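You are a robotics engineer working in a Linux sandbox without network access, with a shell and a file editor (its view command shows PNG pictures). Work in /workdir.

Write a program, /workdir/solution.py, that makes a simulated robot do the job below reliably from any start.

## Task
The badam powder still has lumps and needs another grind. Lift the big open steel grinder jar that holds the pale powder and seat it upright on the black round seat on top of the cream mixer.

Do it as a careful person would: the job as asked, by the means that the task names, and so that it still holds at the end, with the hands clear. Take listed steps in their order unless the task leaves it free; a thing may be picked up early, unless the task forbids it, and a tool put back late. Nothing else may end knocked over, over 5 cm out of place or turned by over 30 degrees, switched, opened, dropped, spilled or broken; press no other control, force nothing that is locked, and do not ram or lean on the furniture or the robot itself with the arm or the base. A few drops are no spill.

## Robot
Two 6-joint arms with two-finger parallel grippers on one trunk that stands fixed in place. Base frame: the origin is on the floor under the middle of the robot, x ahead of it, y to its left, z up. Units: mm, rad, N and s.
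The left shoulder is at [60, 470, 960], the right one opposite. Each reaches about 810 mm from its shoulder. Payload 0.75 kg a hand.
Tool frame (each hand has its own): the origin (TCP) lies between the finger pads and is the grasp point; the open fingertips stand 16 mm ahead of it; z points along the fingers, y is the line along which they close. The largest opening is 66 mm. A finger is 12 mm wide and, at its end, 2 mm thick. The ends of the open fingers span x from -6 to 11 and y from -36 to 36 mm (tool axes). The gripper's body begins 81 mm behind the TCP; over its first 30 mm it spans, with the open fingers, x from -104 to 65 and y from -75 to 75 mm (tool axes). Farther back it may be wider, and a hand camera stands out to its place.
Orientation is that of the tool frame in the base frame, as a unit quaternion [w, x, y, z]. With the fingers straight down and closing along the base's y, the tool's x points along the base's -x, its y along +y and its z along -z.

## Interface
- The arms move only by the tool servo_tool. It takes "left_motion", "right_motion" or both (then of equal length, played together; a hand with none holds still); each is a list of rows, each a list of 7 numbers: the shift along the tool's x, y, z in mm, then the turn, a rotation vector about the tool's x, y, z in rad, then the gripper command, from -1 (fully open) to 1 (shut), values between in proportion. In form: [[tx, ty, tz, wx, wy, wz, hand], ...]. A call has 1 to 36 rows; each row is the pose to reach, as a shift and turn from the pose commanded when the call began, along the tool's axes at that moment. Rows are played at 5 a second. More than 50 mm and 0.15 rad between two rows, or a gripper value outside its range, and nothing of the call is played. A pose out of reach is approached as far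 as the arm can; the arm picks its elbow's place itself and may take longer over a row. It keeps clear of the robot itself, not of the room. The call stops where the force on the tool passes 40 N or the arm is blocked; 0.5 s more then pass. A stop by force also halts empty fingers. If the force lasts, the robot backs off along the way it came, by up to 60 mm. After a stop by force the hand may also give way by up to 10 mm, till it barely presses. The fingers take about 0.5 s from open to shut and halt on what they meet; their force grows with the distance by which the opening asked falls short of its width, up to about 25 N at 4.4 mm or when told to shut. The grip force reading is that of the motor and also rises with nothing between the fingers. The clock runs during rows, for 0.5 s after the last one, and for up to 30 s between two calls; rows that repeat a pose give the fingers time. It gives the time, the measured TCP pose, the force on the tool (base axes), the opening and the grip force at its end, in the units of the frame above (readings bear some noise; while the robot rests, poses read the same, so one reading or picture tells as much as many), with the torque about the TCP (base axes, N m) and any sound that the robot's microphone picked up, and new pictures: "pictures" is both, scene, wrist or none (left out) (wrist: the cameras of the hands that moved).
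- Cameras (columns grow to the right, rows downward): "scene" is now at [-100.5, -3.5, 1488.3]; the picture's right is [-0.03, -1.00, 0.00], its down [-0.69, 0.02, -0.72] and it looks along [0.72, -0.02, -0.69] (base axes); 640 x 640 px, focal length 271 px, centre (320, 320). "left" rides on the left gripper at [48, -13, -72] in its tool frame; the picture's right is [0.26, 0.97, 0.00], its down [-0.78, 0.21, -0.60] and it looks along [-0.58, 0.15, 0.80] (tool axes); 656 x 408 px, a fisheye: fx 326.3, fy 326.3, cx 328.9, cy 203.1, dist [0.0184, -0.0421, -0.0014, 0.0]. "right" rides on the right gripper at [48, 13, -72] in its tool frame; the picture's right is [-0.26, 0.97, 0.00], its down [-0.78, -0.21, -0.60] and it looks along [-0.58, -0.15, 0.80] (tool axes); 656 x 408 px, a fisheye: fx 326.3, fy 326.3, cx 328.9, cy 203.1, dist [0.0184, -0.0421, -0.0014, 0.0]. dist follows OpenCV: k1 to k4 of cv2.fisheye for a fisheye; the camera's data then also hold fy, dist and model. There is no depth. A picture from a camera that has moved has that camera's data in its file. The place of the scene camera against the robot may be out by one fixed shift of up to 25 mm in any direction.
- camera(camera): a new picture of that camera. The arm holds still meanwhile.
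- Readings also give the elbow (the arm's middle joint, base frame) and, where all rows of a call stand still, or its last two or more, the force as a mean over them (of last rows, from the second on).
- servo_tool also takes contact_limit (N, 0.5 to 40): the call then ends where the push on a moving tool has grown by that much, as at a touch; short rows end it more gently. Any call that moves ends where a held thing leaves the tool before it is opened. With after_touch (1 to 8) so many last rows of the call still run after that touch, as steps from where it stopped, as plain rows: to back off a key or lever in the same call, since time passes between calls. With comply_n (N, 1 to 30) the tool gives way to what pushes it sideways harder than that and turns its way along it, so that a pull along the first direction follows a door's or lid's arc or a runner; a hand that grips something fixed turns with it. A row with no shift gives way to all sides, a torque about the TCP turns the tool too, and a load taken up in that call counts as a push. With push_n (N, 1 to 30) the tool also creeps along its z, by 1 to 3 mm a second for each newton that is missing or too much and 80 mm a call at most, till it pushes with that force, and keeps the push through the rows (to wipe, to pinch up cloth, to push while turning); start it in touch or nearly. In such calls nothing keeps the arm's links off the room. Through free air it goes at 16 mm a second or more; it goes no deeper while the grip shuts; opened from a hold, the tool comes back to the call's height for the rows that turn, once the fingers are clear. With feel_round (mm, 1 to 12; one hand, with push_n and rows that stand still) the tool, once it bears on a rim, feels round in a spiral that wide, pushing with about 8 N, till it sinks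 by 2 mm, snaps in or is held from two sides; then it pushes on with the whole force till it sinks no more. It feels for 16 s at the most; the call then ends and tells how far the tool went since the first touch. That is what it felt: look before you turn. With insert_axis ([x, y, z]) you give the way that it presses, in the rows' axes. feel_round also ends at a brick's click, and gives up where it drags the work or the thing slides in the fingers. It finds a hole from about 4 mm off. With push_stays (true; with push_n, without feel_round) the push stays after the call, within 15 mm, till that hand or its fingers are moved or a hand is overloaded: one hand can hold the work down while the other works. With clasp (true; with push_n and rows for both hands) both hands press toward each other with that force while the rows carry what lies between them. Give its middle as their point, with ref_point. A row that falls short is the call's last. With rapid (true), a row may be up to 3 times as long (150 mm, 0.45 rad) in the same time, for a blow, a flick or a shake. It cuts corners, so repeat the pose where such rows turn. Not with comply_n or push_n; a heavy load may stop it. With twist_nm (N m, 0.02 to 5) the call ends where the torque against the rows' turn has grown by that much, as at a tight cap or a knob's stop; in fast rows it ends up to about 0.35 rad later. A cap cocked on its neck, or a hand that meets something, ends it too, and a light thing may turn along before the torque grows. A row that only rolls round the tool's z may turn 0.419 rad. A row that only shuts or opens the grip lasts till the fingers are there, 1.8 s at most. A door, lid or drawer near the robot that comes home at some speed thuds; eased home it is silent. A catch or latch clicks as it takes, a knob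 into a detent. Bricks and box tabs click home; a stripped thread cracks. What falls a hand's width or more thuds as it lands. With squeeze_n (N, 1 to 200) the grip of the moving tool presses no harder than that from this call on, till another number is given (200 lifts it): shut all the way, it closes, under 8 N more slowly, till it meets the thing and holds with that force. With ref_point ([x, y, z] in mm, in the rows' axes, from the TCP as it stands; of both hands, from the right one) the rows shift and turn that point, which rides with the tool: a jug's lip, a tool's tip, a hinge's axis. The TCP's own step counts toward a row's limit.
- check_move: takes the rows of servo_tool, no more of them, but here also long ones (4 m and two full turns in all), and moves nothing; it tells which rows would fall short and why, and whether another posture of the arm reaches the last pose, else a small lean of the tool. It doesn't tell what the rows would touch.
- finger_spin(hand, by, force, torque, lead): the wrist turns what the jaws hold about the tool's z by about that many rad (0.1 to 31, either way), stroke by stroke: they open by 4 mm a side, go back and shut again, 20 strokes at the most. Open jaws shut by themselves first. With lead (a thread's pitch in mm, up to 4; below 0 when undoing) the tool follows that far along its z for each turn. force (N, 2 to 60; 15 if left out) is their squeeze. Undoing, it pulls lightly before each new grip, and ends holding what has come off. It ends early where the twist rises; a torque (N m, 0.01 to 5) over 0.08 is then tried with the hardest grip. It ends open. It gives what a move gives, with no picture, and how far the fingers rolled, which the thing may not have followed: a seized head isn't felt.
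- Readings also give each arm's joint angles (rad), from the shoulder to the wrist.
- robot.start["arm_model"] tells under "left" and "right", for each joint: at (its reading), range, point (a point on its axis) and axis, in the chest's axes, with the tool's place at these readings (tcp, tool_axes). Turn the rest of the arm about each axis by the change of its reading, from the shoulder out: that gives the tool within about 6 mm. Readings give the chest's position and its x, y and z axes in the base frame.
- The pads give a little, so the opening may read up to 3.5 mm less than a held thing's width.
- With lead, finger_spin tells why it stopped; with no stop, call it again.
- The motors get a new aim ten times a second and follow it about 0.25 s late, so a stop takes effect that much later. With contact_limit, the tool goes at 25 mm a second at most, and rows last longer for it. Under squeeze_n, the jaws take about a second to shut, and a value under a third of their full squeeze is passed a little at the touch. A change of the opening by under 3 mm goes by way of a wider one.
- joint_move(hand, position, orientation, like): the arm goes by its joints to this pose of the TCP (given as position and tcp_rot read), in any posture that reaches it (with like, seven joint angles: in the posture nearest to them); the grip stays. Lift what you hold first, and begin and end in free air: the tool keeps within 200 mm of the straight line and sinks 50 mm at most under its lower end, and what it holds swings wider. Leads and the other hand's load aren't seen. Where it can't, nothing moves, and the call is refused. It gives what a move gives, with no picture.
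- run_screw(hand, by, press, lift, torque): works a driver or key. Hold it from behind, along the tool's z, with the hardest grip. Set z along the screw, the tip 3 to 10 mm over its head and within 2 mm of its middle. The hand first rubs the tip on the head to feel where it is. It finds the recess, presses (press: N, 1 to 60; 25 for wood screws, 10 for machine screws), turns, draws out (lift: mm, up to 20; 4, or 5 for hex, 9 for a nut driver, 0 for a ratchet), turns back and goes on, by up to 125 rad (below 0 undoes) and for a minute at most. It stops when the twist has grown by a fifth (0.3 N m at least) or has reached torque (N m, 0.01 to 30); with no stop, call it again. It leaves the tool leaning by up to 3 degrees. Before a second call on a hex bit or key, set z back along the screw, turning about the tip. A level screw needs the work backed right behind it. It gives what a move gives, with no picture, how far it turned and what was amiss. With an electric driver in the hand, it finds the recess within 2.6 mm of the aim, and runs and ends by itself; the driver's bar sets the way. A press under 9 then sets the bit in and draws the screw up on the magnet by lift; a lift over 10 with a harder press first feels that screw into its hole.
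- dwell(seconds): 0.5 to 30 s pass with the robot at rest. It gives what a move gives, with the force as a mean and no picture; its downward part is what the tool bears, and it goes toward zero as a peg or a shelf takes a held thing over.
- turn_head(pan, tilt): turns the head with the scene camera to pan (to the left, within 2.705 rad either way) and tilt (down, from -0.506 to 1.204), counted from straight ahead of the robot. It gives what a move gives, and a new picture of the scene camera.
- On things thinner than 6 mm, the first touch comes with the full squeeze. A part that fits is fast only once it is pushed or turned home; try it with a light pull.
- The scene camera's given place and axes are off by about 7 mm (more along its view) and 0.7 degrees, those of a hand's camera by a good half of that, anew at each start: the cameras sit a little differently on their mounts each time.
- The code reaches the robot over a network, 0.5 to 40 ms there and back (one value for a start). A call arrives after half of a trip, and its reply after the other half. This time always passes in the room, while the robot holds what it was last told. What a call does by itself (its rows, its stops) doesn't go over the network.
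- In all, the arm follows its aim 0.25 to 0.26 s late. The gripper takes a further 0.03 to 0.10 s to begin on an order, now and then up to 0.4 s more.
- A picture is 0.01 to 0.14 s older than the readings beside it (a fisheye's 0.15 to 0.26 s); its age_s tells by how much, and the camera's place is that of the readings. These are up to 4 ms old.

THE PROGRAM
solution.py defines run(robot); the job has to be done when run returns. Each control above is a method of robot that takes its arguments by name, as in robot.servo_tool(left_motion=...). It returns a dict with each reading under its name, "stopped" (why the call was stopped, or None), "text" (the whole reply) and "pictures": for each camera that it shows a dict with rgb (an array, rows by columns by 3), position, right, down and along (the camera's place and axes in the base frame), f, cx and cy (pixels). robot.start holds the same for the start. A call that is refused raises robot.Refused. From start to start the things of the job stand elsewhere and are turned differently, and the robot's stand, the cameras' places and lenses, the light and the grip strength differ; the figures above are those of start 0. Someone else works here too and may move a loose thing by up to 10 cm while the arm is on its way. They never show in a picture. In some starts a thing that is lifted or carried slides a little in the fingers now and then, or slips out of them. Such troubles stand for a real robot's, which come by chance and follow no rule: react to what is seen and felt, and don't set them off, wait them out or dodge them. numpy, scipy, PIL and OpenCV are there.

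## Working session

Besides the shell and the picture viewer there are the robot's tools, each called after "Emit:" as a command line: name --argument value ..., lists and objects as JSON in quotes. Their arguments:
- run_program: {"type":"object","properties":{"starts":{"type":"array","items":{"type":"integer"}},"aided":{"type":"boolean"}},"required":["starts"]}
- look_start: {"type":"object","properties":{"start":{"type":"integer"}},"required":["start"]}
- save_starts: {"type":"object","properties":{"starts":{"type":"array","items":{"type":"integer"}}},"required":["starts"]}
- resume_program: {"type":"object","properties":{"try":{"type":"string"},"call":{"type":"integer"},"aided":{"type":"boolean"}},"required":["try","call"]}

Start 0 reads:
time: 0.0
left_position: [299.5, 190.5, 1131.9]
left_tcp_rot: [-0.003, 0.0, 1.0, 0.003]
left_wrist_force: [-1.0, 1.2, 0.5]
left_wrist_torque: [0.02, 0.02, -0.01]
left_grip_width: 66.0
left_grip_force: 0.1
left_joint angles: [0.864, 0.066, 0.0, 1.248, 0.0, 1.836, 0.862]
left_elbow: [112.0, 409.9, 1255.0]
right_position: [287.4, -41.6, 1104.4]
right_tcp_rot: [-0.003, -0.001, 1.0, -0.006]
right_wrist_force: [1.1, 2.5, 1.3]
right_wrist_torque: [-0.03, 0.06, 0.0]
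right_grip_width: 66.0
right_grip_force: 0.0
right_joint angles: [1.084, 0.588, 0.0, 0.543, 0.0, 2.025, 1.08]
right_elbow: [161.0, -279.0, 1176.0]
chest position: [-0.0, -0.1, 960.0]
chest axes: [[1.0, 0.0, 0.0], [0.0, 1.0, 0.0], [0.0, 0.0, 1.0]]
head pan, tilt: [-0.033, 0.759]
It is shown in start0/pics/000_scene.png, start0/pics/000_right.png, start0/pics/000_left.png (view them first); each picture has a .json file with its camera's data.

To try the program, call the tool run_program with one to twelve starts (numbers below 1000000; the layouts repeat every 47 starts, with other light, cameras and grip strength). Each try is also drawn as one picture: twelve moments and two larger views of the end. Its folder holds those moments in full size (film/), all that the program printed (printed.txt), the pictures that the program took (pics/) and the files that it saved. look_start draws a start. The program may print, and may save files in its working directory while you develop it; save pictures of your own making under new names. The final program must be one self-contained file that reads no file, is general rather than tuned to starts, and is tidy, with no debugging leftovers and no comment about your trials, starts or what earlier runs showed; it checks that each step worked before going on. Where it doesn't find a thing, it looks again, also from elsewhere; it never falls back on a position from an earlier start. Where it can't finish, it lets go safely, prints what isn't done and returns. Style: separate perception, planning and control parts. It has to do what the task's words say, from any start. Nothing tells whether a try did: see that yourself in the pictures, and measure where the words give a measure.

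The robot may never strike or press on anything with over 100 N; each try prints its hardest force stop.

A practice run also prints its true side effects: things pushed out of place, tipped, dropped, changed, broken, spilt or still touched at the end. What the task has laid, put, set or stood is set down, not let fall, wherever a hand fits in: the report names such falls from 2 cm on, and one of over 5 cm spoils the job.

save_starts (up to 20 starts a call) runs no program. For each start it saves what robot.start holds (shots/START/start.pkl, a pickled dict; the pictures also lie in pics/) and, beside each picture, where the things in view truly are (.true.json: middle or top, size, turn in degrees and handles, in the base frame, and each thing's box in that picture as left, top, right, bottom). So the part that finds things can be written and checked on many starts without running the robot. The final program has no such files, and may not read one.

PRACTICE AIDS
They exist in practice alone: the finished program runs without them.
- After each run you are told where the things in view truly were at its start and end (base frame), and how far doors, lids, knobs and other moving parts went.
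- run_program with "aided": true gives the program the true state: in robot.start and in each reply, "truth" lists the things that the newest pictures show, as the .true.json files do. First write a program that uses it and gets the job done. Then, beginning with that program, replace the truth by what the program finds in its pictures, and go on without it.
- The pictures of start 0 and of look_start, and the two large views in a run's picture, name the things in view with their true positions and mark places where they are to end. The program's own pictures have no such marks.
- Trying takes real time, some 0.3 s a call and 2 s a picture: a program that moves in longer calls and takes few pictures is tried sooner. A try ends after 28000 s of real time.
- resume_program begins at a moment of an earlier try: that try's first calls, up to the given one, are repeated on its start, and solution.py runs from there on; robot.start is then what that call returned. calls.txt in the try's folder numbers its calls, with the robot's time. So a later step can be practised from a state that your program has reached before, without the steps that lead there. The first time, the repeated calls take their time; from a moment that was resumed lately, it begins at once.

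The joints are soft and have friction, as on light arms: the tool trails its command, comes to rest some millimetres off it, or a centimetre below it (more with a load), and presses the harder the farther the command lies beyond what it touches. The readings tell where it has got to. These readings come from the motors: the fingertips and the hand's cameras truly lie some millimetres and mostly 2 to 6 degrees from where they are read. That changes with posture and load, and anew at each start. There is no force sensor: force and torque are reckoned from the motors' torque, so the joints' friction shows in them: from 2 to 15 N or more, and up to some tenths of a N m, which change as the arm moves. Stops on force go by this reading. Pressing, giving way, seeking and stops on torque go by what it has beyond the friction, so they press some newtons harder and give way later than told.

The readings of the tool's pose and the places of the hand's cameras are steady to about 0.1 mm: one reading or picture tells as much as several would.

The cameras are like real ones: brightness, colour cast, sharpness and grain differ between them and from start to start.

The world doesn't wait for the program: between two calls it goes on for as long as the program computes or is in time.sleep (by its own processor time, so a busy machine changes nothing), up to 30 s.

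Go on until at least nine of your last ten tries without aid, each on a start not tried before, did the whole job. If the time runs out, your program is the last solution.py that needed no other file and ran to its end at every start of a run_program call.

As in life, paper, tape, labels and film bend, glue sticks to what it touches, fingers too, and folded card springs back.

```bash
cd /workdir; ls -laR . | head -50; cat start0/pics/*.json; nproc; free -g; python3 -c "import cv2, scipy, numpy; print(cv2.__version__, scipy.__version__, numpy.__version__)"; pip list 2>/dev/null
```

```text
.:
total 16
drwxr-xr-x  4 agent agent 4096 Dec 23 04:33 .
drwxr-xr-x 22 root  root  4096 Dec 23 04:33 ..
drwxr-xr-x  2 agent agent 4096 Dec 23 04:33 pics
drwxr-xr-x  3 agent agent 4096 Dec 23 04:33 start0

./pics:
total 8
drwxr-xr-x 2 agent agent 4096 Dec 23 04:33 .
drwxr-xr-x 4 agent agent 4096 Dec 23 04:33 ..

./start0:
total 12
drwxr-xr-x 3 agent agent 4096 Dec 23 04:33 .
drwxr-xr-x 4 agent agent 4096 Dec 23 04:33 ..
drwxr-xr-x 2 agent agent 4096 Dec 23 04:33 pics

./start0/pics:
total 1120
drwxr-xr-x 2 agent agent   4096 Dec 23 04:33 .
drwxr-xr-x 3 agent agent   4096 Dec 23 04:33 ..
-rw-r--r-- 1 agent agent    270 Jan  1  1970 000_left.json
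-rw-r--r-- 1 agent agent 338781 Jan  1  1970 000_left.png
-rw-r--r-- 1 agent agent    271 Jan  1  1970 000_right.json
-rw-r--r-- 1 agent agent 375056 Jan  1  1970 000_right.png
-rw-r--r-- 1 agent agent    197 Jan  1  1970 000_scene.json
-rw-r--r-- 1 agent agent 409478 Jan  1  1970 000_scene.png
{"position": [251.4, 176.3, 1203.7], "right": [-0.2556, 0.9667, 0.0085], "down": [0.7784, 0.2005, 0.5949], "along": [0.5735, 0.1587, -0.8037], "f": 326.3, "cx": 328.9, "cy": 203.1, "fy": 326.3, "dist": [0.0184, -0.0421, -0.0014, 0.0], "model": "fisheye", "age_s": 0.225}{"position": [239.8, -27.6, 1177.6], "right": [0.2543, 0.9671, -0.0116], "down": [0.7793, -0.1978, 0.5945], "along": [0.5727, -0.1602, -0.804], "f": 326.3, "cx": 328.9, "cy": 203.1, "fy": 326.3, "dist": [0.0184, -0.0421, -0.0014, 0.0], "model": "fisheye", "age_s": 0.217}{"position": [-100.5, -3.5, 1488.3], "right": [-0.0326, -0.9995, 0.0], "down": [-0.6884, 0.0224, -0.7249], "along": [0.7246, -0.0236, -0.6888], "f": 271.1, "cx": 320.0, "cy": 320.0, "age_s": 0.036}2
               total        used        free      shared  buff/cache   available
Mem:               3           0           3           0           0           3
Swap:              0           0           0
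4.12.0 1.16.1 2.3.5
```

View /workdir/start0/pics/000_scene.png

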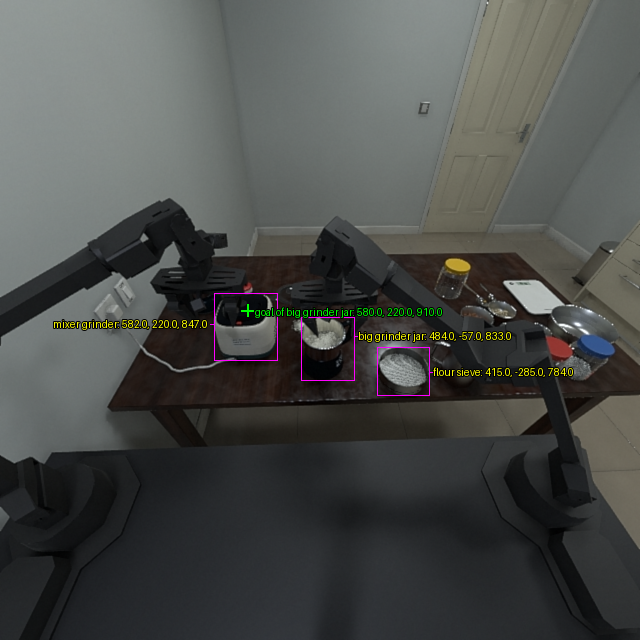

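View /workdir/start0/pics/000_right.png

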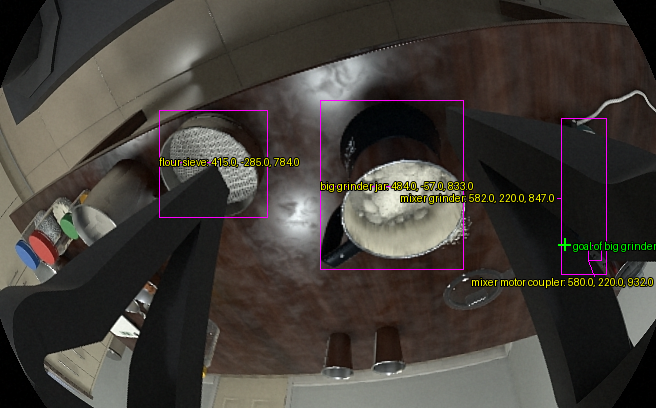

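View /workdir/start0/pics/000_left.png

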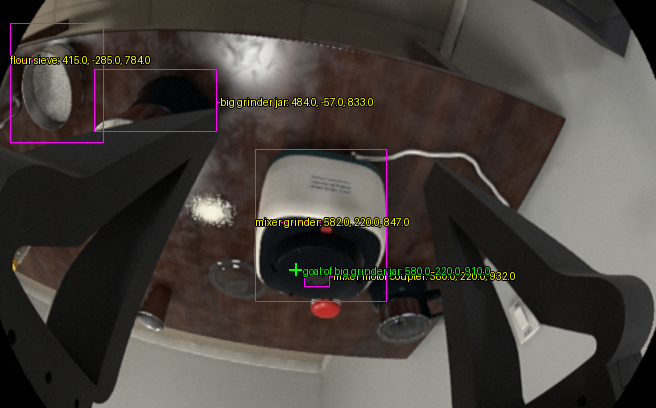

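Emit:
save_starts --starts '[0,1,2,3,4,5,6,7,8,9,10,11,12,13,14,15,16,17,18,19]'

```text
shots/0: start.pkl, pics/000_scene.true.json, pics/000_right.true.json, pics/000_left.true.json
shots/1: start.pkl, pics/000_scene.true.json, pics/000_right.true.json, pics/000_left.true.json
shots/2: start.pkl, pics/000_scene.true.json, pics/000_right.true.json, pics/000_left.true.json
shots/3: start.pkl, pics/000_scene.true.json, pics/000_right.true.json, pics/000_left.true.json
shots/4: start.pkl, pics/000_scene.true.json, pics/000_right.true.json, pics/000_left.true.json
shots/5: start.pkl, pics/000_scene.true.json, pics/000_right.true.json, pics/000_left.true.json
shots/6: start.pkl, pics/000_scene.true.json, pics/000_right.true.json, pics/000_left.true.json
shots/7: start.pkl, pics/000_scene.true.json, pics/000_right.true.json, pics/000_left.true.json
shots/8: start.pkl, pics/000_scene.true.json, pics/000_right.true.json, pics/000_left.true.json
shots/9: start.pkl, pics/000_scene.true.json, pics/000_right.true.json, pics/000_left.true.json
shots/10: start.pkl, pics/000_scene.true.json, pics/000_right.true.json, pics/000_left.true.json
shots/11: start.pkl, pics/000_scene.true.json, pics/000_right.true.json, pics/000_left.true.json
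shots/12: start.pkl, pics/000_scene.true.json, pics/000_right.true.json, pics/000_left.true.json
shots/13: start.pkl, pics/000_scene.true.json, pics/000_right.true.json, pics/000_left.true.json
shots/14: start.pkl, pics/000_scene.true.json, pics/000_right.true.json, pics/000_left.true.json
shots/15: start.pkl, pics/000_scene.true.json, pics/000_right.true.json, pics/000_left.true.json
shots/16: start.pkl, pics/000_scene.true.json, pics/000_right.true.json, pics/000_left.true.json
shots/17: start.pkl, pics/000_scene.true.json, pics/000_right.true.json, pics/000_left.true.json
shots/18: start.pkl, pics/000_scene.true.json, pics/000_right.true.json, pics/000_left.true.json
shots/19: start.pkl, pics/000_scene.true.json, pics/000_right.true.json, pics/000_left.true.json
```

```bash
cd /workdir; ls -R shots | head -30; cat shots/0/pics/*.true.json; python3 -c "
import pickle
d=pickle.load(open('shots/0/start.pkl','rb'))
for k,v in d.items():
    if k!='pictures': print(k,':',v)
"
```

```text
shots:
0
1
10
11
12
13
14
15
16
17
18
19
2
3
4
5
6
7
8
9

shots/0:
pics
start.pkl

shots/0/pics:
000_left.json
000_left.png
000_left.true.json
{"time_s": 0.0, "things": [{"name": "big grinder jar", "centre": [484.0, -57.0, 833.0], "size": [193.0, 140.0, 146.0], "yaw": -60.0, "tilt": 0, "foot_top_z": [760.0, 906.0], "handles": [[527.0, -132.0, 862.0]], "box": [94, 69, 216, 131]}, {"name": "mixer jar seat", "top": [580.0, 220.0, 910.0], "size": [148.0, 148.0], "yaw": 90.0}, {"name": "mixer motor coupler", "centre": [580.0, 220.0, 932.0], "moves": "turns", "axis": [0.0, 0.0, 1.0], "pivot": [580.0, 220.0, 932.0], "now": -0.0, "shut_open": [0.0, 360.0], "box": [304, 269, 329, 286]}, {"name": "mixer grinder", "centre": [582.0, 220.0, 847.0], "size": [190.0, 194.0, 173.0], "yaw": 90.0, "tilt":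 0, "foot_top_z": [760.0, 933.0], "box": [255, 149, 386, 301]}, {"name": "flour sieve", "centre": [415.0, -285.0, 784.0], "size": [151.0, 149.0, 47.0], "yaw": 90.0, "tilt": 0, "foot_top_z": [760.0, 807.0], "box": [10, 23, 103, 142]}]}{"time_s": 0.0, "things": [{"name": "big grinder jar", "centre": [484.0, -57.0, 833.0], "size": [193.0, 140.0, 146.0], "yaw": -60.0, "tilt": 0, "foot_top_z": [760.0, 906.0], "handles": [[527.0, -132.0, 862.0]], "box": [320, 100, 463, 269]}, {"name": "mixer jar seat", "top": [580.0, 220.0, 910.0], "size": [148.0, 148.0], "yaw": 90.0}, {"name": "mixer motor coupler", "centre": [580.0, 220.0, 932.0], "moves": "turns", "axis": [0.0, 0.0, 1.0], "pivot": [580.0, 220.0, 932.0], "now": -0.0, "shut_open": [0.0, 360.0], "box": [588, 245, 601, 260]}, {"name": "mixer grinder", "centre": [582.0, 220.0, 847.0], "size": [190.0, 194.0, 173.0], "yaw": 90.0, "tilt": 0, "foot_top_z": [760.0, 933.0], "box": [561, 118, 606, 274]}, {"name": "flour sieve", "centre": [415.0, -285.0, 784.0], "size": [151.0, 149.0, 47.0], "yaw": 90.0, "tilt": 0, "foot_top_z": [760.0, 807.0], "box": [159, 110, 267, 217]}]}{"time_s": 0.0, "things": [{"name": "big grinder jar", "centre": [484.0, -57.0, 833.0], "size": [193.0, 140.0, 146.0], "yaw": -60.0, "tilt": 0, "foot_top_z": [760.0, 906.0], "handles": [[527.0, -132.0, 862.0]], "box": [301, 317, 354, 380]}, {"name": "mixer jar seat", "top": [580.0, 220.0, 910.0], "size": [148.0, 148.0], "yaw": 90.0}, {"name": "mixer motor coupler", "centre": [580.0, 220.0, 932.0], "moves": "turns", "axis": [0.0, 0.0, 1.0], "pivot": [580.0, 220.0, 932.0], "now": -0.0, "shut_open": [0.0, 360.0]}, {"name": "mixer grinder", "centre": [582.0, 220.0, 847.0], "size": [190.0, 194.0, 173.0], "yaw": 90.0, "tilt": 0, "foot_top_z": [760.0, 933.0], "box": [214, 293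, 277, 360]}, {"name": "flour sieve", "centre": [415.0, -285.0, 784.0], "size": [151.0, 149.0, 47.0], "yaw": 90.0, "tilt": 0, "foot_top_z": [760.0, 807.0], "box": [377, 347, 429, 395]}]}stopped : None
text : time: 0.0
left_position: [299.5, 190.5, 1131.9]
left_tcp_rot: [-0.003, 0.0, 1.0, 0.003]
left_wrist_force: [-1.0, 1.2, 0.5]
left_wrist_torque: [0.02, 0.02, -0.01]
left_grip_width: 66.0
left_grip_force: 0.1
left_joint angles: [0.864, 0.066, 0.0, 1.248, 0.0, 1.836, 0.862]
left_elbow: [112.0, 409.9, 1255.0]
right_position: [287.4, -41.6, 1104.4]
right_tcp_rot: [-0.003, -0.001, 1.0, -0.006]
right_wrist_force: [1.1, 2.5, 1.3]
right_wrist_torque: [-0.03, 0.06, 0.0]
right_grip_width: 66.0
right_grip_force: 0.0
right_joint angles: [1.084, 0.588, 0.0, 0.543, 0.0, 2.025, 1.08]
right_elbow: [161.0, -279.0, 1176.0]
chest position: [-0.0, -0.1, 960.0]
chest axes: [[1.0, 0.0, 0.0], [0.0, 1.0, 0.0], [0.0, 0.0, 1.0]]
head pan, tilt: [-0.033, 0.759]
time : 0.0
left_position : [299.5, 190.5, 1131.9]
left_tcp_rot : [-0.003, 0.0, 1.0, 0.003]
left_wrist_force : [-1.0, 1.2, 0.5]
left_wrist_torque : [0.02, 0.02, -0.01]
left_grip_width : 66.0
left_grip_force : 0.1
left_joint angles : [0.864, 0.066, 0.0, 1.248, 0.0, 1.836, 0.862]
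left_elbow : [112.0, 409.9, 1255.0]
right_position : [287.4, -41.6, 1104.4]
right_tcp_rot : [-0.003, -0.001, 1.0, -0.006]
right_wrist_force : [1.1, 2.5, 1.3]
right_wrist_torque : [-0.03, 0.06, 0.0]
right_grip_width : 66.0
right_grip_force : 0.0
right_joint angles : [1.084, 0.588, 0.0, 0.543, 0.0, 2.025, 1.08]
right_elbow : [161.0, -279.0, 1176.0]
chest position : [-0.0, -0.1, 960.0]
chest axes : [[1.0, 0.0, 0.0], [0.0, 1.0, 0.0], [0.0, 0.0, 1.0]]
head pan, tilt : [-0.033, 0.759]
arm_model : {'left': {'at': [0.86307, 0.06632, 0.0, 1.24808, -0.00017, 1.83556, 0.86202], 'range': [[-3.05433, 3.05433], [-1.81514, 1.22173], [0.0, 0.0], [0.03491, 3.10669], [-3.05433, 3.05433], [-1.8326, 2.19911], [-3.05433, 3.05433]], 'point': [[60.0, 470.0, -48.0], [60.0, 470.0, 0.0], [60.0, 470.0, 0.0], [111.5, 409.7, 295.4], [237.3, 262.7, 346.1], [300.2, 189.2, 371.5], [299.6, 189.9, 266.7]], 'axis': [[0.0, 0.0, -1.0], [0.7599, 0.6501, 0.0], [0.0, 0.0, 0.0], [0.7599, 0.6501, 0.0], [-0.6288, 0.735, -0.2536], [0.7598, 0.6501, 0.0002], [0.0053, -0.0065, 1.0]], 'slides': [False, False, False, False, False, False, False], 'tcp': [299.2, 190.5, 171.7], 'tool_axes': [[-1.0, 0.0003, 0.0045], [0.0003, 1.0, 0.0065], [-0.0045, 0.0065, -1.0]]}, 'right': {'at': [1.08315, 0.58887, 0.0, 0.5421, 0.00035, 2.02388, 1.08071], 'range': [[-3.05433, 3.05433], [-1.81514, 1.22173], [0.0, 0.0], [0.03491, 3.10669], [-3.05433, 3.05433], [-1.8326, 2.19911], [-3.05433, 3.05433]], 'point': [[60.0, -470.0, -48.1], [60.0, -470.0, 0.0], [60.0, -470.0, 0.0], [161.3, -279.0, 216.4], [246.1, -119.2, 301.5], [288.5, -39.2, 344.1], [287.8, -40.4, 239.4]], 'axis': [[0.0, 0.0, 1.0], [-0.8834, 0.4685, 0.0], [0.0, 0.0, 0.0], [-0.8834, 0.4685, 0.0], [0.424, 0.7994, 0.4257], [-0.8835, 0.4684, 0.0004], [-0.0066, -0.0116, -0.9999]], 'slides':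 [False, False, False, False, False, False, False], 'tcp': [287.2, -41.5, 144.4], 'tool_axes': [[-1.0, -0.0018, 0.0058], [-0.0018, 0.9999, -0.0116], [-0.0058, -0.0116, -0.9999]]}}
```

```bash
cd /workdir; mkdir -p dev v; cat > dev/mont.py <<'E'
import cv2, numpy as np, json, sys
ids=[int(a) for a in sys.argv[2:]]
ims=[]
for i in ids:
    im=cv2.imread(f'shots/{i}/pics/000_scene.png')[180:480,60:640]
    cv2.putText(im,str(i),(5,20),0,0.7,(0,255,255),2)
    ims.append(im)
while len(ims)%3: ims.append(ims[0]*0)
cv2.imwrite(sys.argv[1],np.vstack([np.hstack(ims[k:k+3]) for k in range(0,len(ims),3)]))
E
python3 dev/mont.py v/m0.png 0 1 2 3 4 5 6 7 8 9 10 11; python3 dev/mont.py v/m1.png 12 13 14 15 16 17 18 19
python3 - <<'E'
import json,pickle
for i in range(20):
    t={}
    for c in ('scene','left','right'):
        for x in json.load(open(f'shots/{i}/pics/000_{c}.true.json'))['things']: t[x['name']]=x
    d=pickle.load(open(f'shots/{i}/start.pkl','rb'))
    j=t['big grinder jar'];s=t['mixer jar seat'];m=t['mixer grinder']
    print(i,j['centre'],j['size'],j['yaw'],j['handles'],'|',s['top'],s['size'],s['yaw'],m['size'],m['foot_top_z'],[ (k,v.get('centre')) for k,v in t.items() if k not in('big grinder jar','mixer jar seat','mixer grinder','mixer motor coupler')], d['chest position'],d['head pan, tilt'])
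E
```

```text
0 [484.0, -57.0, 833.0] [193.0, 140.0, 146.0] -60.0 [[527.0, -132.0, 862.0]] | [580.0, 220.0, 910.0] [148.0, 148.0] 90.0 [190.0, 194.0, 173.0] [760.0, 933.0] [('flour sieve', [415.0, -285.0, 784.0])] [-0.0, -0.1, 960.0] [-0.033, 0.759]
1 [534.0, 33.0, 833.0] [193.0, 140.0, 146.0] 135.0 [[474.0, 94.0, 862.0]] | [580.0, 270.0, 910.0] [148.0, 148.0] 90.0 [190.0, 194.0, 173.0] [760.0, 933.0] [('mixer seat pin', [512.0, 270.0, 910.0]), ('flour sieve', [415.0, -235.0, 784.0]), ('mixer grinder cord', [501.0, 518.0, 784.0]), ('mixer grinder plug', [550.0, 658.0, 930.0])] [-0.1, -0.1, 960.0] [0.26, 0.632]
2 [460.0, -5.0, 833.0] [193.0, 140.0, 146.0] -112.0 [[428.0, -85.0, 862.0]] | [530.0, 270.0, 910.0] [148.0, 148.0] 90.0 [190.0, 194.0, 173.0] [760.0, 933.0] [('spice pot lid', [355.0, -560.0, 844.0]), ('storage jar lid', [365.0, -800.0, 879.0]), ('steel milk jug', [366.0, -391.0, 828.0]), ('spice pot', [355.0, -560.0, 804.0]), ('storage jar', [360.0, -670.0, 821.0]), ('cardamom bowl', [475.0, -565.0, 774.0])] [0.0, -0.0, 960.2] [0.152, 0.833]
3 [419.0, -34.0, 833.0] [193.0, 140.0, 146.0] -149.0 [[345.0, -78.0, 862.0]] | [530.0, 220.0, 910.0] [148.0, 148.0] 90.0 [190.0, 194.0, 173.0] [760.0, 933.0] [('big grinder jar lid pin', [363.0, -65.0, 903.0]), ('mixer seat pin', [462.0, 220.0, 910.0]), ('flour sieve', [365.0, -285.0, 784.0]), ('mixer grinder cord', [451.0, 468.0, 784.0]), ('mixer grinder plug', [500.0, 608.0, 930.0])] [-0.1, 0.1, 960.0] [-0.017, 0.742]
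4 [460.0, -20.0, 833.0] [193.0, 140.0, 146.0] -174.0 [[375.0, -28.0, 862.0]] | [580.0, 220.0, 910.0] [148.0, 148.0] 90.0 [190.0, 194.0, 173.0] [760.0, 933.0] [('mixer seat pin', [512.0, 220.0, 910.0]), ('flour sieve', [415.0, -285.0, 784.0])] [0.1, 0.0, 959.9] [-0.017, 0.853]
5 [512.0, 3.0, 833.0] [193.0, 140.0, 146.0] -91.0 [[510.0, -83.0, 862.0]] | [530.0, 270.0, 910.0] [148.0, 148.0] 90.0 [190.0, 194.0, 173.0] [760.0, 933.0] [('mixer seat pin', [462.0, 270.0, 910.0]), ('spice pot lid', [355.0, -560.0, 844.0]), ('storage jar lid', [365.0, -800.0, 879.0]), ('steel milk jug', [366.0, -391.0, 828.0]), ('spice pot', [355.0, -560.0, 804.0]), ('mixer speed dial', [638.0, 256.0, 832.0]), ('storage jar', [360.0, -670.0, 821.0]), ('mixer grinder cord', [451.0, 518.0, 784.0]), ('mixer grinder plug', [500.0, 658.0, 930.0]), ('cardamom bowl', [475.0, -565.0, 774.0])] [-0.0, -0.0, 960.1] [0.131, 0.892]
6 [496.0, 38.0, 833.0] [193.0, 140.0, 146.0] 58.0 [[542.0, 111.0, 862.0]] | [580.0, 270.0, 910.0] [148.0, 148.0] 90.0 [190.0, 194.0, 173.0] [760.0, 933.0] [('mixer seat pin', [512.0, 270.0, 910.0]), ('flour sieve', [415.0, -235.0, 784.0]), ('mixer grinder cord', [501.0, 519.0, 784.0]), ('mixer grinder plug', [550.0, 658.0, 930.0])] [0.1, 0.0, 959.9] [0.019, 0.799]
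7 [435.0, 33.0, 833.0] [193.0, 140.0, 146.0] -150.0 [[360.0, -10.0, 862.0]] | [530.0, 270.0, 910.0] [148.0, 148.0] 90.0 [190.0, 194.0, 173.0] [760.0, 933.0] [('mixer seat pin', [462.0, 270.0, 910.0]), ('flour sieve', [365.0, -235.0, 784.0]), ('mixer grinder cord', [451.0, 518.0, 784.0])] [0.0, -0.0, 960.0] [0.37, 0.866]
8 [616.0, -99.0, 833.0] [193.0, 140.0, 146.0] -136.0 [[554.0, -160.0, 862.0]] | [530.0, 270.0, 910.0] [148.0, 148.0] 90.0 [190.0, 194.0, 173.0] [760.0, 933.0] [('storage jar lid', [365.0, -800.0, 879.0]), ('spice pot lid', [355.0, -560.0, 844.0]), ('storage jar', [365.0, -800.0, 821.0]), ('spice pot', [355.0, -560.0, 804.0]), ('pistachio bowl', [510.0, -670.0, 777.0]), ('cardamom bowl', [475.0, -565.0, 774.0]), ('husk bowl', [515.0, -775.0, 774.0]), ('steel milk jug', [366.0, -391.0, 828.0]), ('almond bowl', [585.0, -570.0, 783.0]), ('steel mixing bowl', [505.0, -900.0, 798.0])] [-0.0, -0.0, 960.0] [0.033, 0.805]
9 [546.0, 12.0, 833.0] [193.0, 140.0, 146.0] 69.0 [[577.0, 92.0, 862.0]] | [530.0, 270.0, 910.0] [148.0, 148.0] 90.0 [190.0, 194.0, 173.0] [760.0, 933.0] [('mixer seat pin', [462.0, 270.0, 910.0]), ('spice pot lid', [355.0, -560.0, 844.0]), ('storage jar lid', [365.0, -800.0, 879.0]), ('steel milk jug', [366.0, -391.0, 828.0]), ('spice pot', [355.0, -560.0, 804.0]), ('storage jar', [360.0, -670.0, 821.0]), ('cardamom bowl', [475.0, -565.0, 774.0]), ('mixer grinder cord', [451.0, 518.0, 784.0])] [-0.0, -0.2, 960.2] [0.316, 0.918]
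10 [499.0, 38.0, 833.0] [193.0, 140.0, 146.0] -19.0 [[581.0, 10.0, 862.0]] | [580.0, 270.0, 910.0] [148.0, 148.0] 90.0 [190.0, 194.0, 173.0] [760.0, 933.0] [('mixer seat pin', [512.0, 270.0, 910.0]), ('spice pot lid', [405.0, -560.0, 844.0]), ('storage jar lid', [415.0, -800.0, 879.0]), ('steel milk jug', [416.0, -391.0, 828.0]), ('spice pot', [405.0, -560.0, 804.0]), ('storage jar', [410.0, -670.0, 821.0]), ('mixer grinder cord', [501.0, 518.0, 784.0])] [-0.1, 0.1, 959.8] [0.089, 0.798]
11 [443.0, -16.0, 833.0] [193.0, 140.0, 146.0] -75.0 [[466.0, -99.0, 862.0]] | [530.0, 220.0, 910.0] [148.0, 148.0] 90.0 [190.0, 194.0, 173.0] [760.0, 933.0] [('mixer seat pin', [462.0, 220.0, 910.0]), ('flour sieve', [365.0, -285.0, 784.0])] [0.1, 0.2, 960.1] [0.101, 0.752]
12 [594.0, -1.0, 833.0] [193.0, 140.0, 146.0] -27.0 [[671.0, -40.0, 862.0]] | [580.0, 220.0, 910.0] [148.0, 148.0] 90.0 [190.0, 194.0, 173.0] [760.0, 933.0] [('mixer seat pin', [512.0, 220.0, 910.0]), ('mixer grinder cord', [501.0, 469.0, 784.0]), ('flour sieve', [415.0, -285.0, 784.0]), ('mixer grinder plug', [550.0, 608.0, 930.0])] [-0.0, 0.1, 960.1] [-0.052, 0.702]
13 [608.0, -55.0, 833.0] [193.0, 140.0, 146.0] -170.0 [[523.0, -70.0, 862.0]] | [580.0, 270.0, 910.0] [148.0, 148.0] 90.0 [190.0, 194.0, 173.0] [760.0, 933.0] [('storage jar lid', [415.0, -800.0, 879.0]), ('spice pot lid', [405.0, -560.0, 844.0]), ('storage jar', [415.0, -800.0, 821.0]), ('mixer seat pin', [512.0, 270.0, 910.0]), ('spice pot', [405.0, -560.0, 804.0]), ('cardamom bowl', [525.0, -565.0, 774.0]), ('pistachio bowl', [560.0, -670.0, 777.0]), ('steel milk jug', [416.0, -391.0, 828.0]), ('husk bowl', [565.0, -775.0, 774.0]), ('almond bowl', [635.0, -570.0, 783.0])] [-0.0, -0.0, 960.1] [0.201, 0.773]
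14 [518.0, -6.0, 833.0] [193.0, 140.0, 146.0] 85.0 [[526.0, 80.0, 862.0]] | [580.0, 220.0, 910.0] [148.0, 148.0] 90.0 [190.0, 194.0, 173.0] [760.0, 933.0] [('mixer seat pin', [512.0, 220.0, 910.0]), ('flour sieve', [415.0, -285.0, 784.0])] [0.1, -0.1, 960.1] [0.131, 0.611]
15 [582.0, -147.0, 833.0] [193.0, 140.0, 146.0] -123.0 [[535.0, -220.0, 862.0]] | [530.0, 220.0, 910.0] [148.0, 148.0] 90.0 [190.0, 194.0, 173.0] [760.0, 933.0] [('storage jar lid', [365.0, -850.0, 879.0]), ('mixer seat pin', [462.0, 220.0, 910.0]), ('spice pot lid', [355.0, -610.0, 844.0]), ('storage jar', [365.0, -850.0, 821.0]), ('spice pot', [355.0, -610.0, 804.0]), ('cardamom bowl', [475.0, -615.0, 774.0]), ('pistachio bowl', [510.0, -720.0, 777.0]), ('steel milk jug', [366.0, -441.0, 828.0]), ('husk bowl', [515.0, -825.0, 774.0]), ('almond bowl', [585.0, -620.0, 783.0])] [-0.0, 0.0, 960.0] [-0.009, 0.918]
16 [611.0, -30.0, 833.0] [193.0, 140.0, 146.0] 73.0 [[636.0, 53.0, 862.0]] | [580.0, 270.0, 910.0] [148.0, 148.0] 90.0 [190.0, 194.0, 173.0] [760.0, 933.0] [('storage jar lid', [415.0, -800.0, 879.0]), ('spice pot lid', [405.0, -560.0, 844.0]), ('storage jar', [415.0, -800.0, 821.0]), ('mixer seat pin', [512.0, 270.0, 910.0]), ('spice pot', [405.0, -560.0, 804.0]), ('cardamom bowl', [525.0, -565.0, 774.0]), ('pistachio bowl', [560.0, -670.0, 777.0]), ('steel milk jug', [416.0, -391.0, 828.0]), ('husk bowl', [565.0, -775.0, 774.0]), ('almond bowl', [635.0, -570.0, 783.0])] [-0.1, 0.1, 959.9] [0.175, 0.733]
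17 [508.0, -25.0, 833.0] [193.0, 140.0, 146.0] 30.0 [[583.0, 19.0, 862.0]] | [530.0, 220.0, 910.0] [148.0, 148.0] 90.0 [190.0, 194.0, 173.0] [760.0, 933.0] [('mixer seat pin', [462.0, 220.0, 910.0]), ('flour sieve', [365.0, -285.0, 784.0])] [0.0, -0.1, 959.9] [0.033, 0.848]
18 [617.0, -76.0, 833.0] [193.0, 140.0, 146.0] -180.0 [[531.0, -76.0, 862.0]] | [580.0, 220.0, 910.0] [148.0, 148.0] 90.0 [190.0, 194.0, 173.0] [760.0, 933.0] [('storage jar lid', [415.0, -850.0, 879.0]), ('spice pot lid', [405.0, -610.0, 844.0]), ('storage jar', [415.0, -850.0, 821.0]), ('spice pot', [405.0, -610.0, 804.0]), ('steel milk jug', [416.0, -441.0, 828.0]), ('cardamom bowl', [525.0, -615.0, 774.0]), ('pistachio bowl', [560.0, -720.0, 777.0]), ('husk bowl', [565.0, -825.0, 774.0]), ('almond bowl', [635.0, -620.0, 783.0])] [0.0, -0.1, 960.1] [0.161, 0.778]
19 [514.0, 23.0, 833.0] [193.0, 140.0, 146.0] 7.0 [[600.0, 33.0, 862.0]] | [580.0, 220.0, 910.0] [148.0, 148.0] 90.0 [190.0, 194.0, 173.0] [760.0, 933.0] [('flour sieve', [415.0, -285.0, 784.0])] [-0.1, 0.1, 960.0] [0.086, 0.724]
```

View /workdir/v/m0.png

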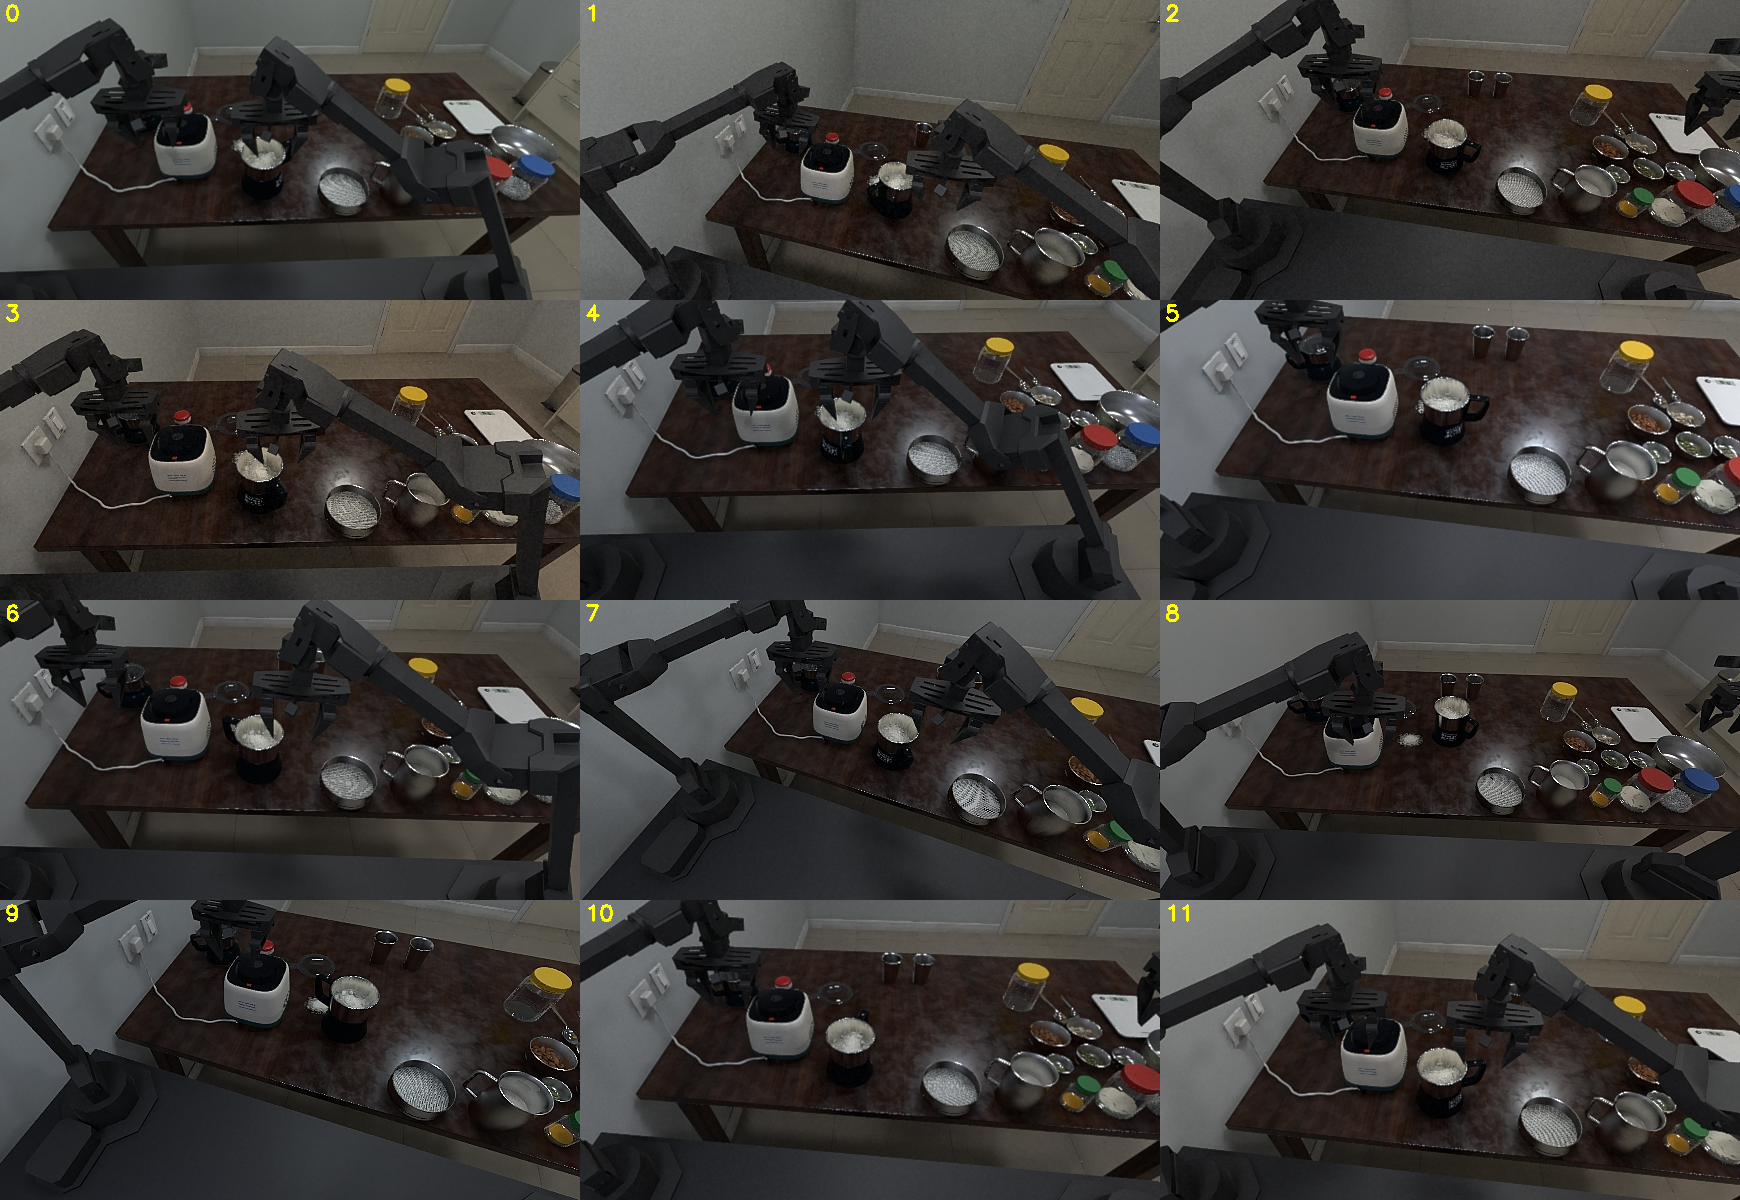

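```bash
cd /workdir; python3 - <<'E'
import cv2, numpy as np, json
ims=[]
for i in range(20):
    for c in ('left','right'):
        im=cv2.imread(f'shots/{i}/pics/000_{c}.png')
        ims.append((i,c,im))
def g(im): return (255*(im/255.)**0.6).astype(np.uint8)
L=[g(x[2]) for x in ims if x[1]=='left'][:9]
R=[g(x[2]) for x in ims if x[1]=='right'][:9]
cv2.imwrite('v/l.png',np.vstack([np.hstack(L[k:k+3]) for k in (0,3,6)]))
cv2.imwrite('v/r.png',np.vstack([np.hstack(R[k:k+3]) for k in (0,3,6)]))
for i in (1,3,5):
  for c in ('left','right'):
    for x in json.load(open(f'shots/{i}/pics/000_{c}.true.json'))['things']:
        if 'pin' in x['name'] or 'dial' in x['name']: print(i,c,x)
E
```

```text
1 left {'name': 'mixer seat pin', 'centre': [512.0, 270.0, 910.0], 'moves': 'slides', 'axis': [0.0, 0.0, -1.0], 'now': -0.0, 'shut_open': [0.0, 3.0], 'box': [223, 172, 237, 181]}
1 right {'name': 'mixer seat pin', 'centre': [512.0, 270.0, 910.0], 'moves': 'slides', 'axis': [0.0, 0.0, -1.0], 'now': -0.0, 'shut_open': [0.0, 3.0]}
3 left {'name': 'big grinder jar lid pin', 'centre': [363.0, -65.0, 903.0], 'moves': 'slides', 'axis': [0.0, 0.0, -1.0], 'now': -0.0, 'shut_open': [0.0, 3.0], 'box': [59, 42, 65, 49]}
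3 left {'name': 'mixer seat pin', 'centre': [462.0, 220.0, 910.0], 'moves': 'slides', 'axis': [0.0, 0.0, -1.0], 'now': -0.0, 'shut_open': [0.0, 3.0], 'box': [281, 167, 294, 177]}
3 right {'name': 'big grinder jar lid pin', 'centre': [363.0, -65.0, 903.0], 'moves': 'slides', 'axis': [0.0, 0.0, -1.0], 'now': -0.0, 'shut_open': [0.0, 3.0]}
3 right {'name': 'mixer seat pin', 'centre': [462.0, 220.0, 910.0], 'moves': 'slides', 'axis': [0.0, 0.0, -1.0], 'now': -0.0, 'shut_open': [0.0, 3.0]}
5 left {'name': 'mixer seat pin', 'centre': [462.0, 270.0, 910.0], 'moves': 'slides', 'axis': [0.0, 0.0, -1.0], 'now': -0.0, 'shut_open': [0.0, 3.0], 'box': [287, 138, 300, 150]}
5 left {'name': 'mixer speed dial', 'centre': [638.0, 256.0, 832.0], 'handles': [[645.0, 256.0, 832.0]], 'moves': 'turns', 'axis': [-1.0, 0.0, 0.0], 'pivot': [629.0, 256.0, 832.0], 'now': 0.0, 'shut_open': [0.0, 120.0]}
5 right {'name': 'mixer seat pin', 'centre': [462.0, 270.0, 910.0], 'moves': 'slides', 'axis': [0.0, 0.0, -1.0], 'now': -0.0, 'shut_open': [0.0, 3.0]}
5 right {'name': 'mixer speed dial', 'centre': [638.0, 256.0, 832.0], 'handles': [[645.0, 256.0, 832.0]], 'moves': 'turns', 'axis': [-1.0, 0.0, 0.0], 'pivot': [629.0, 256.0, 832.0], 'now': 0.0, 'shut_open': [0.0, 120.0], 'box': [657, 158, 661, 164]}
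```

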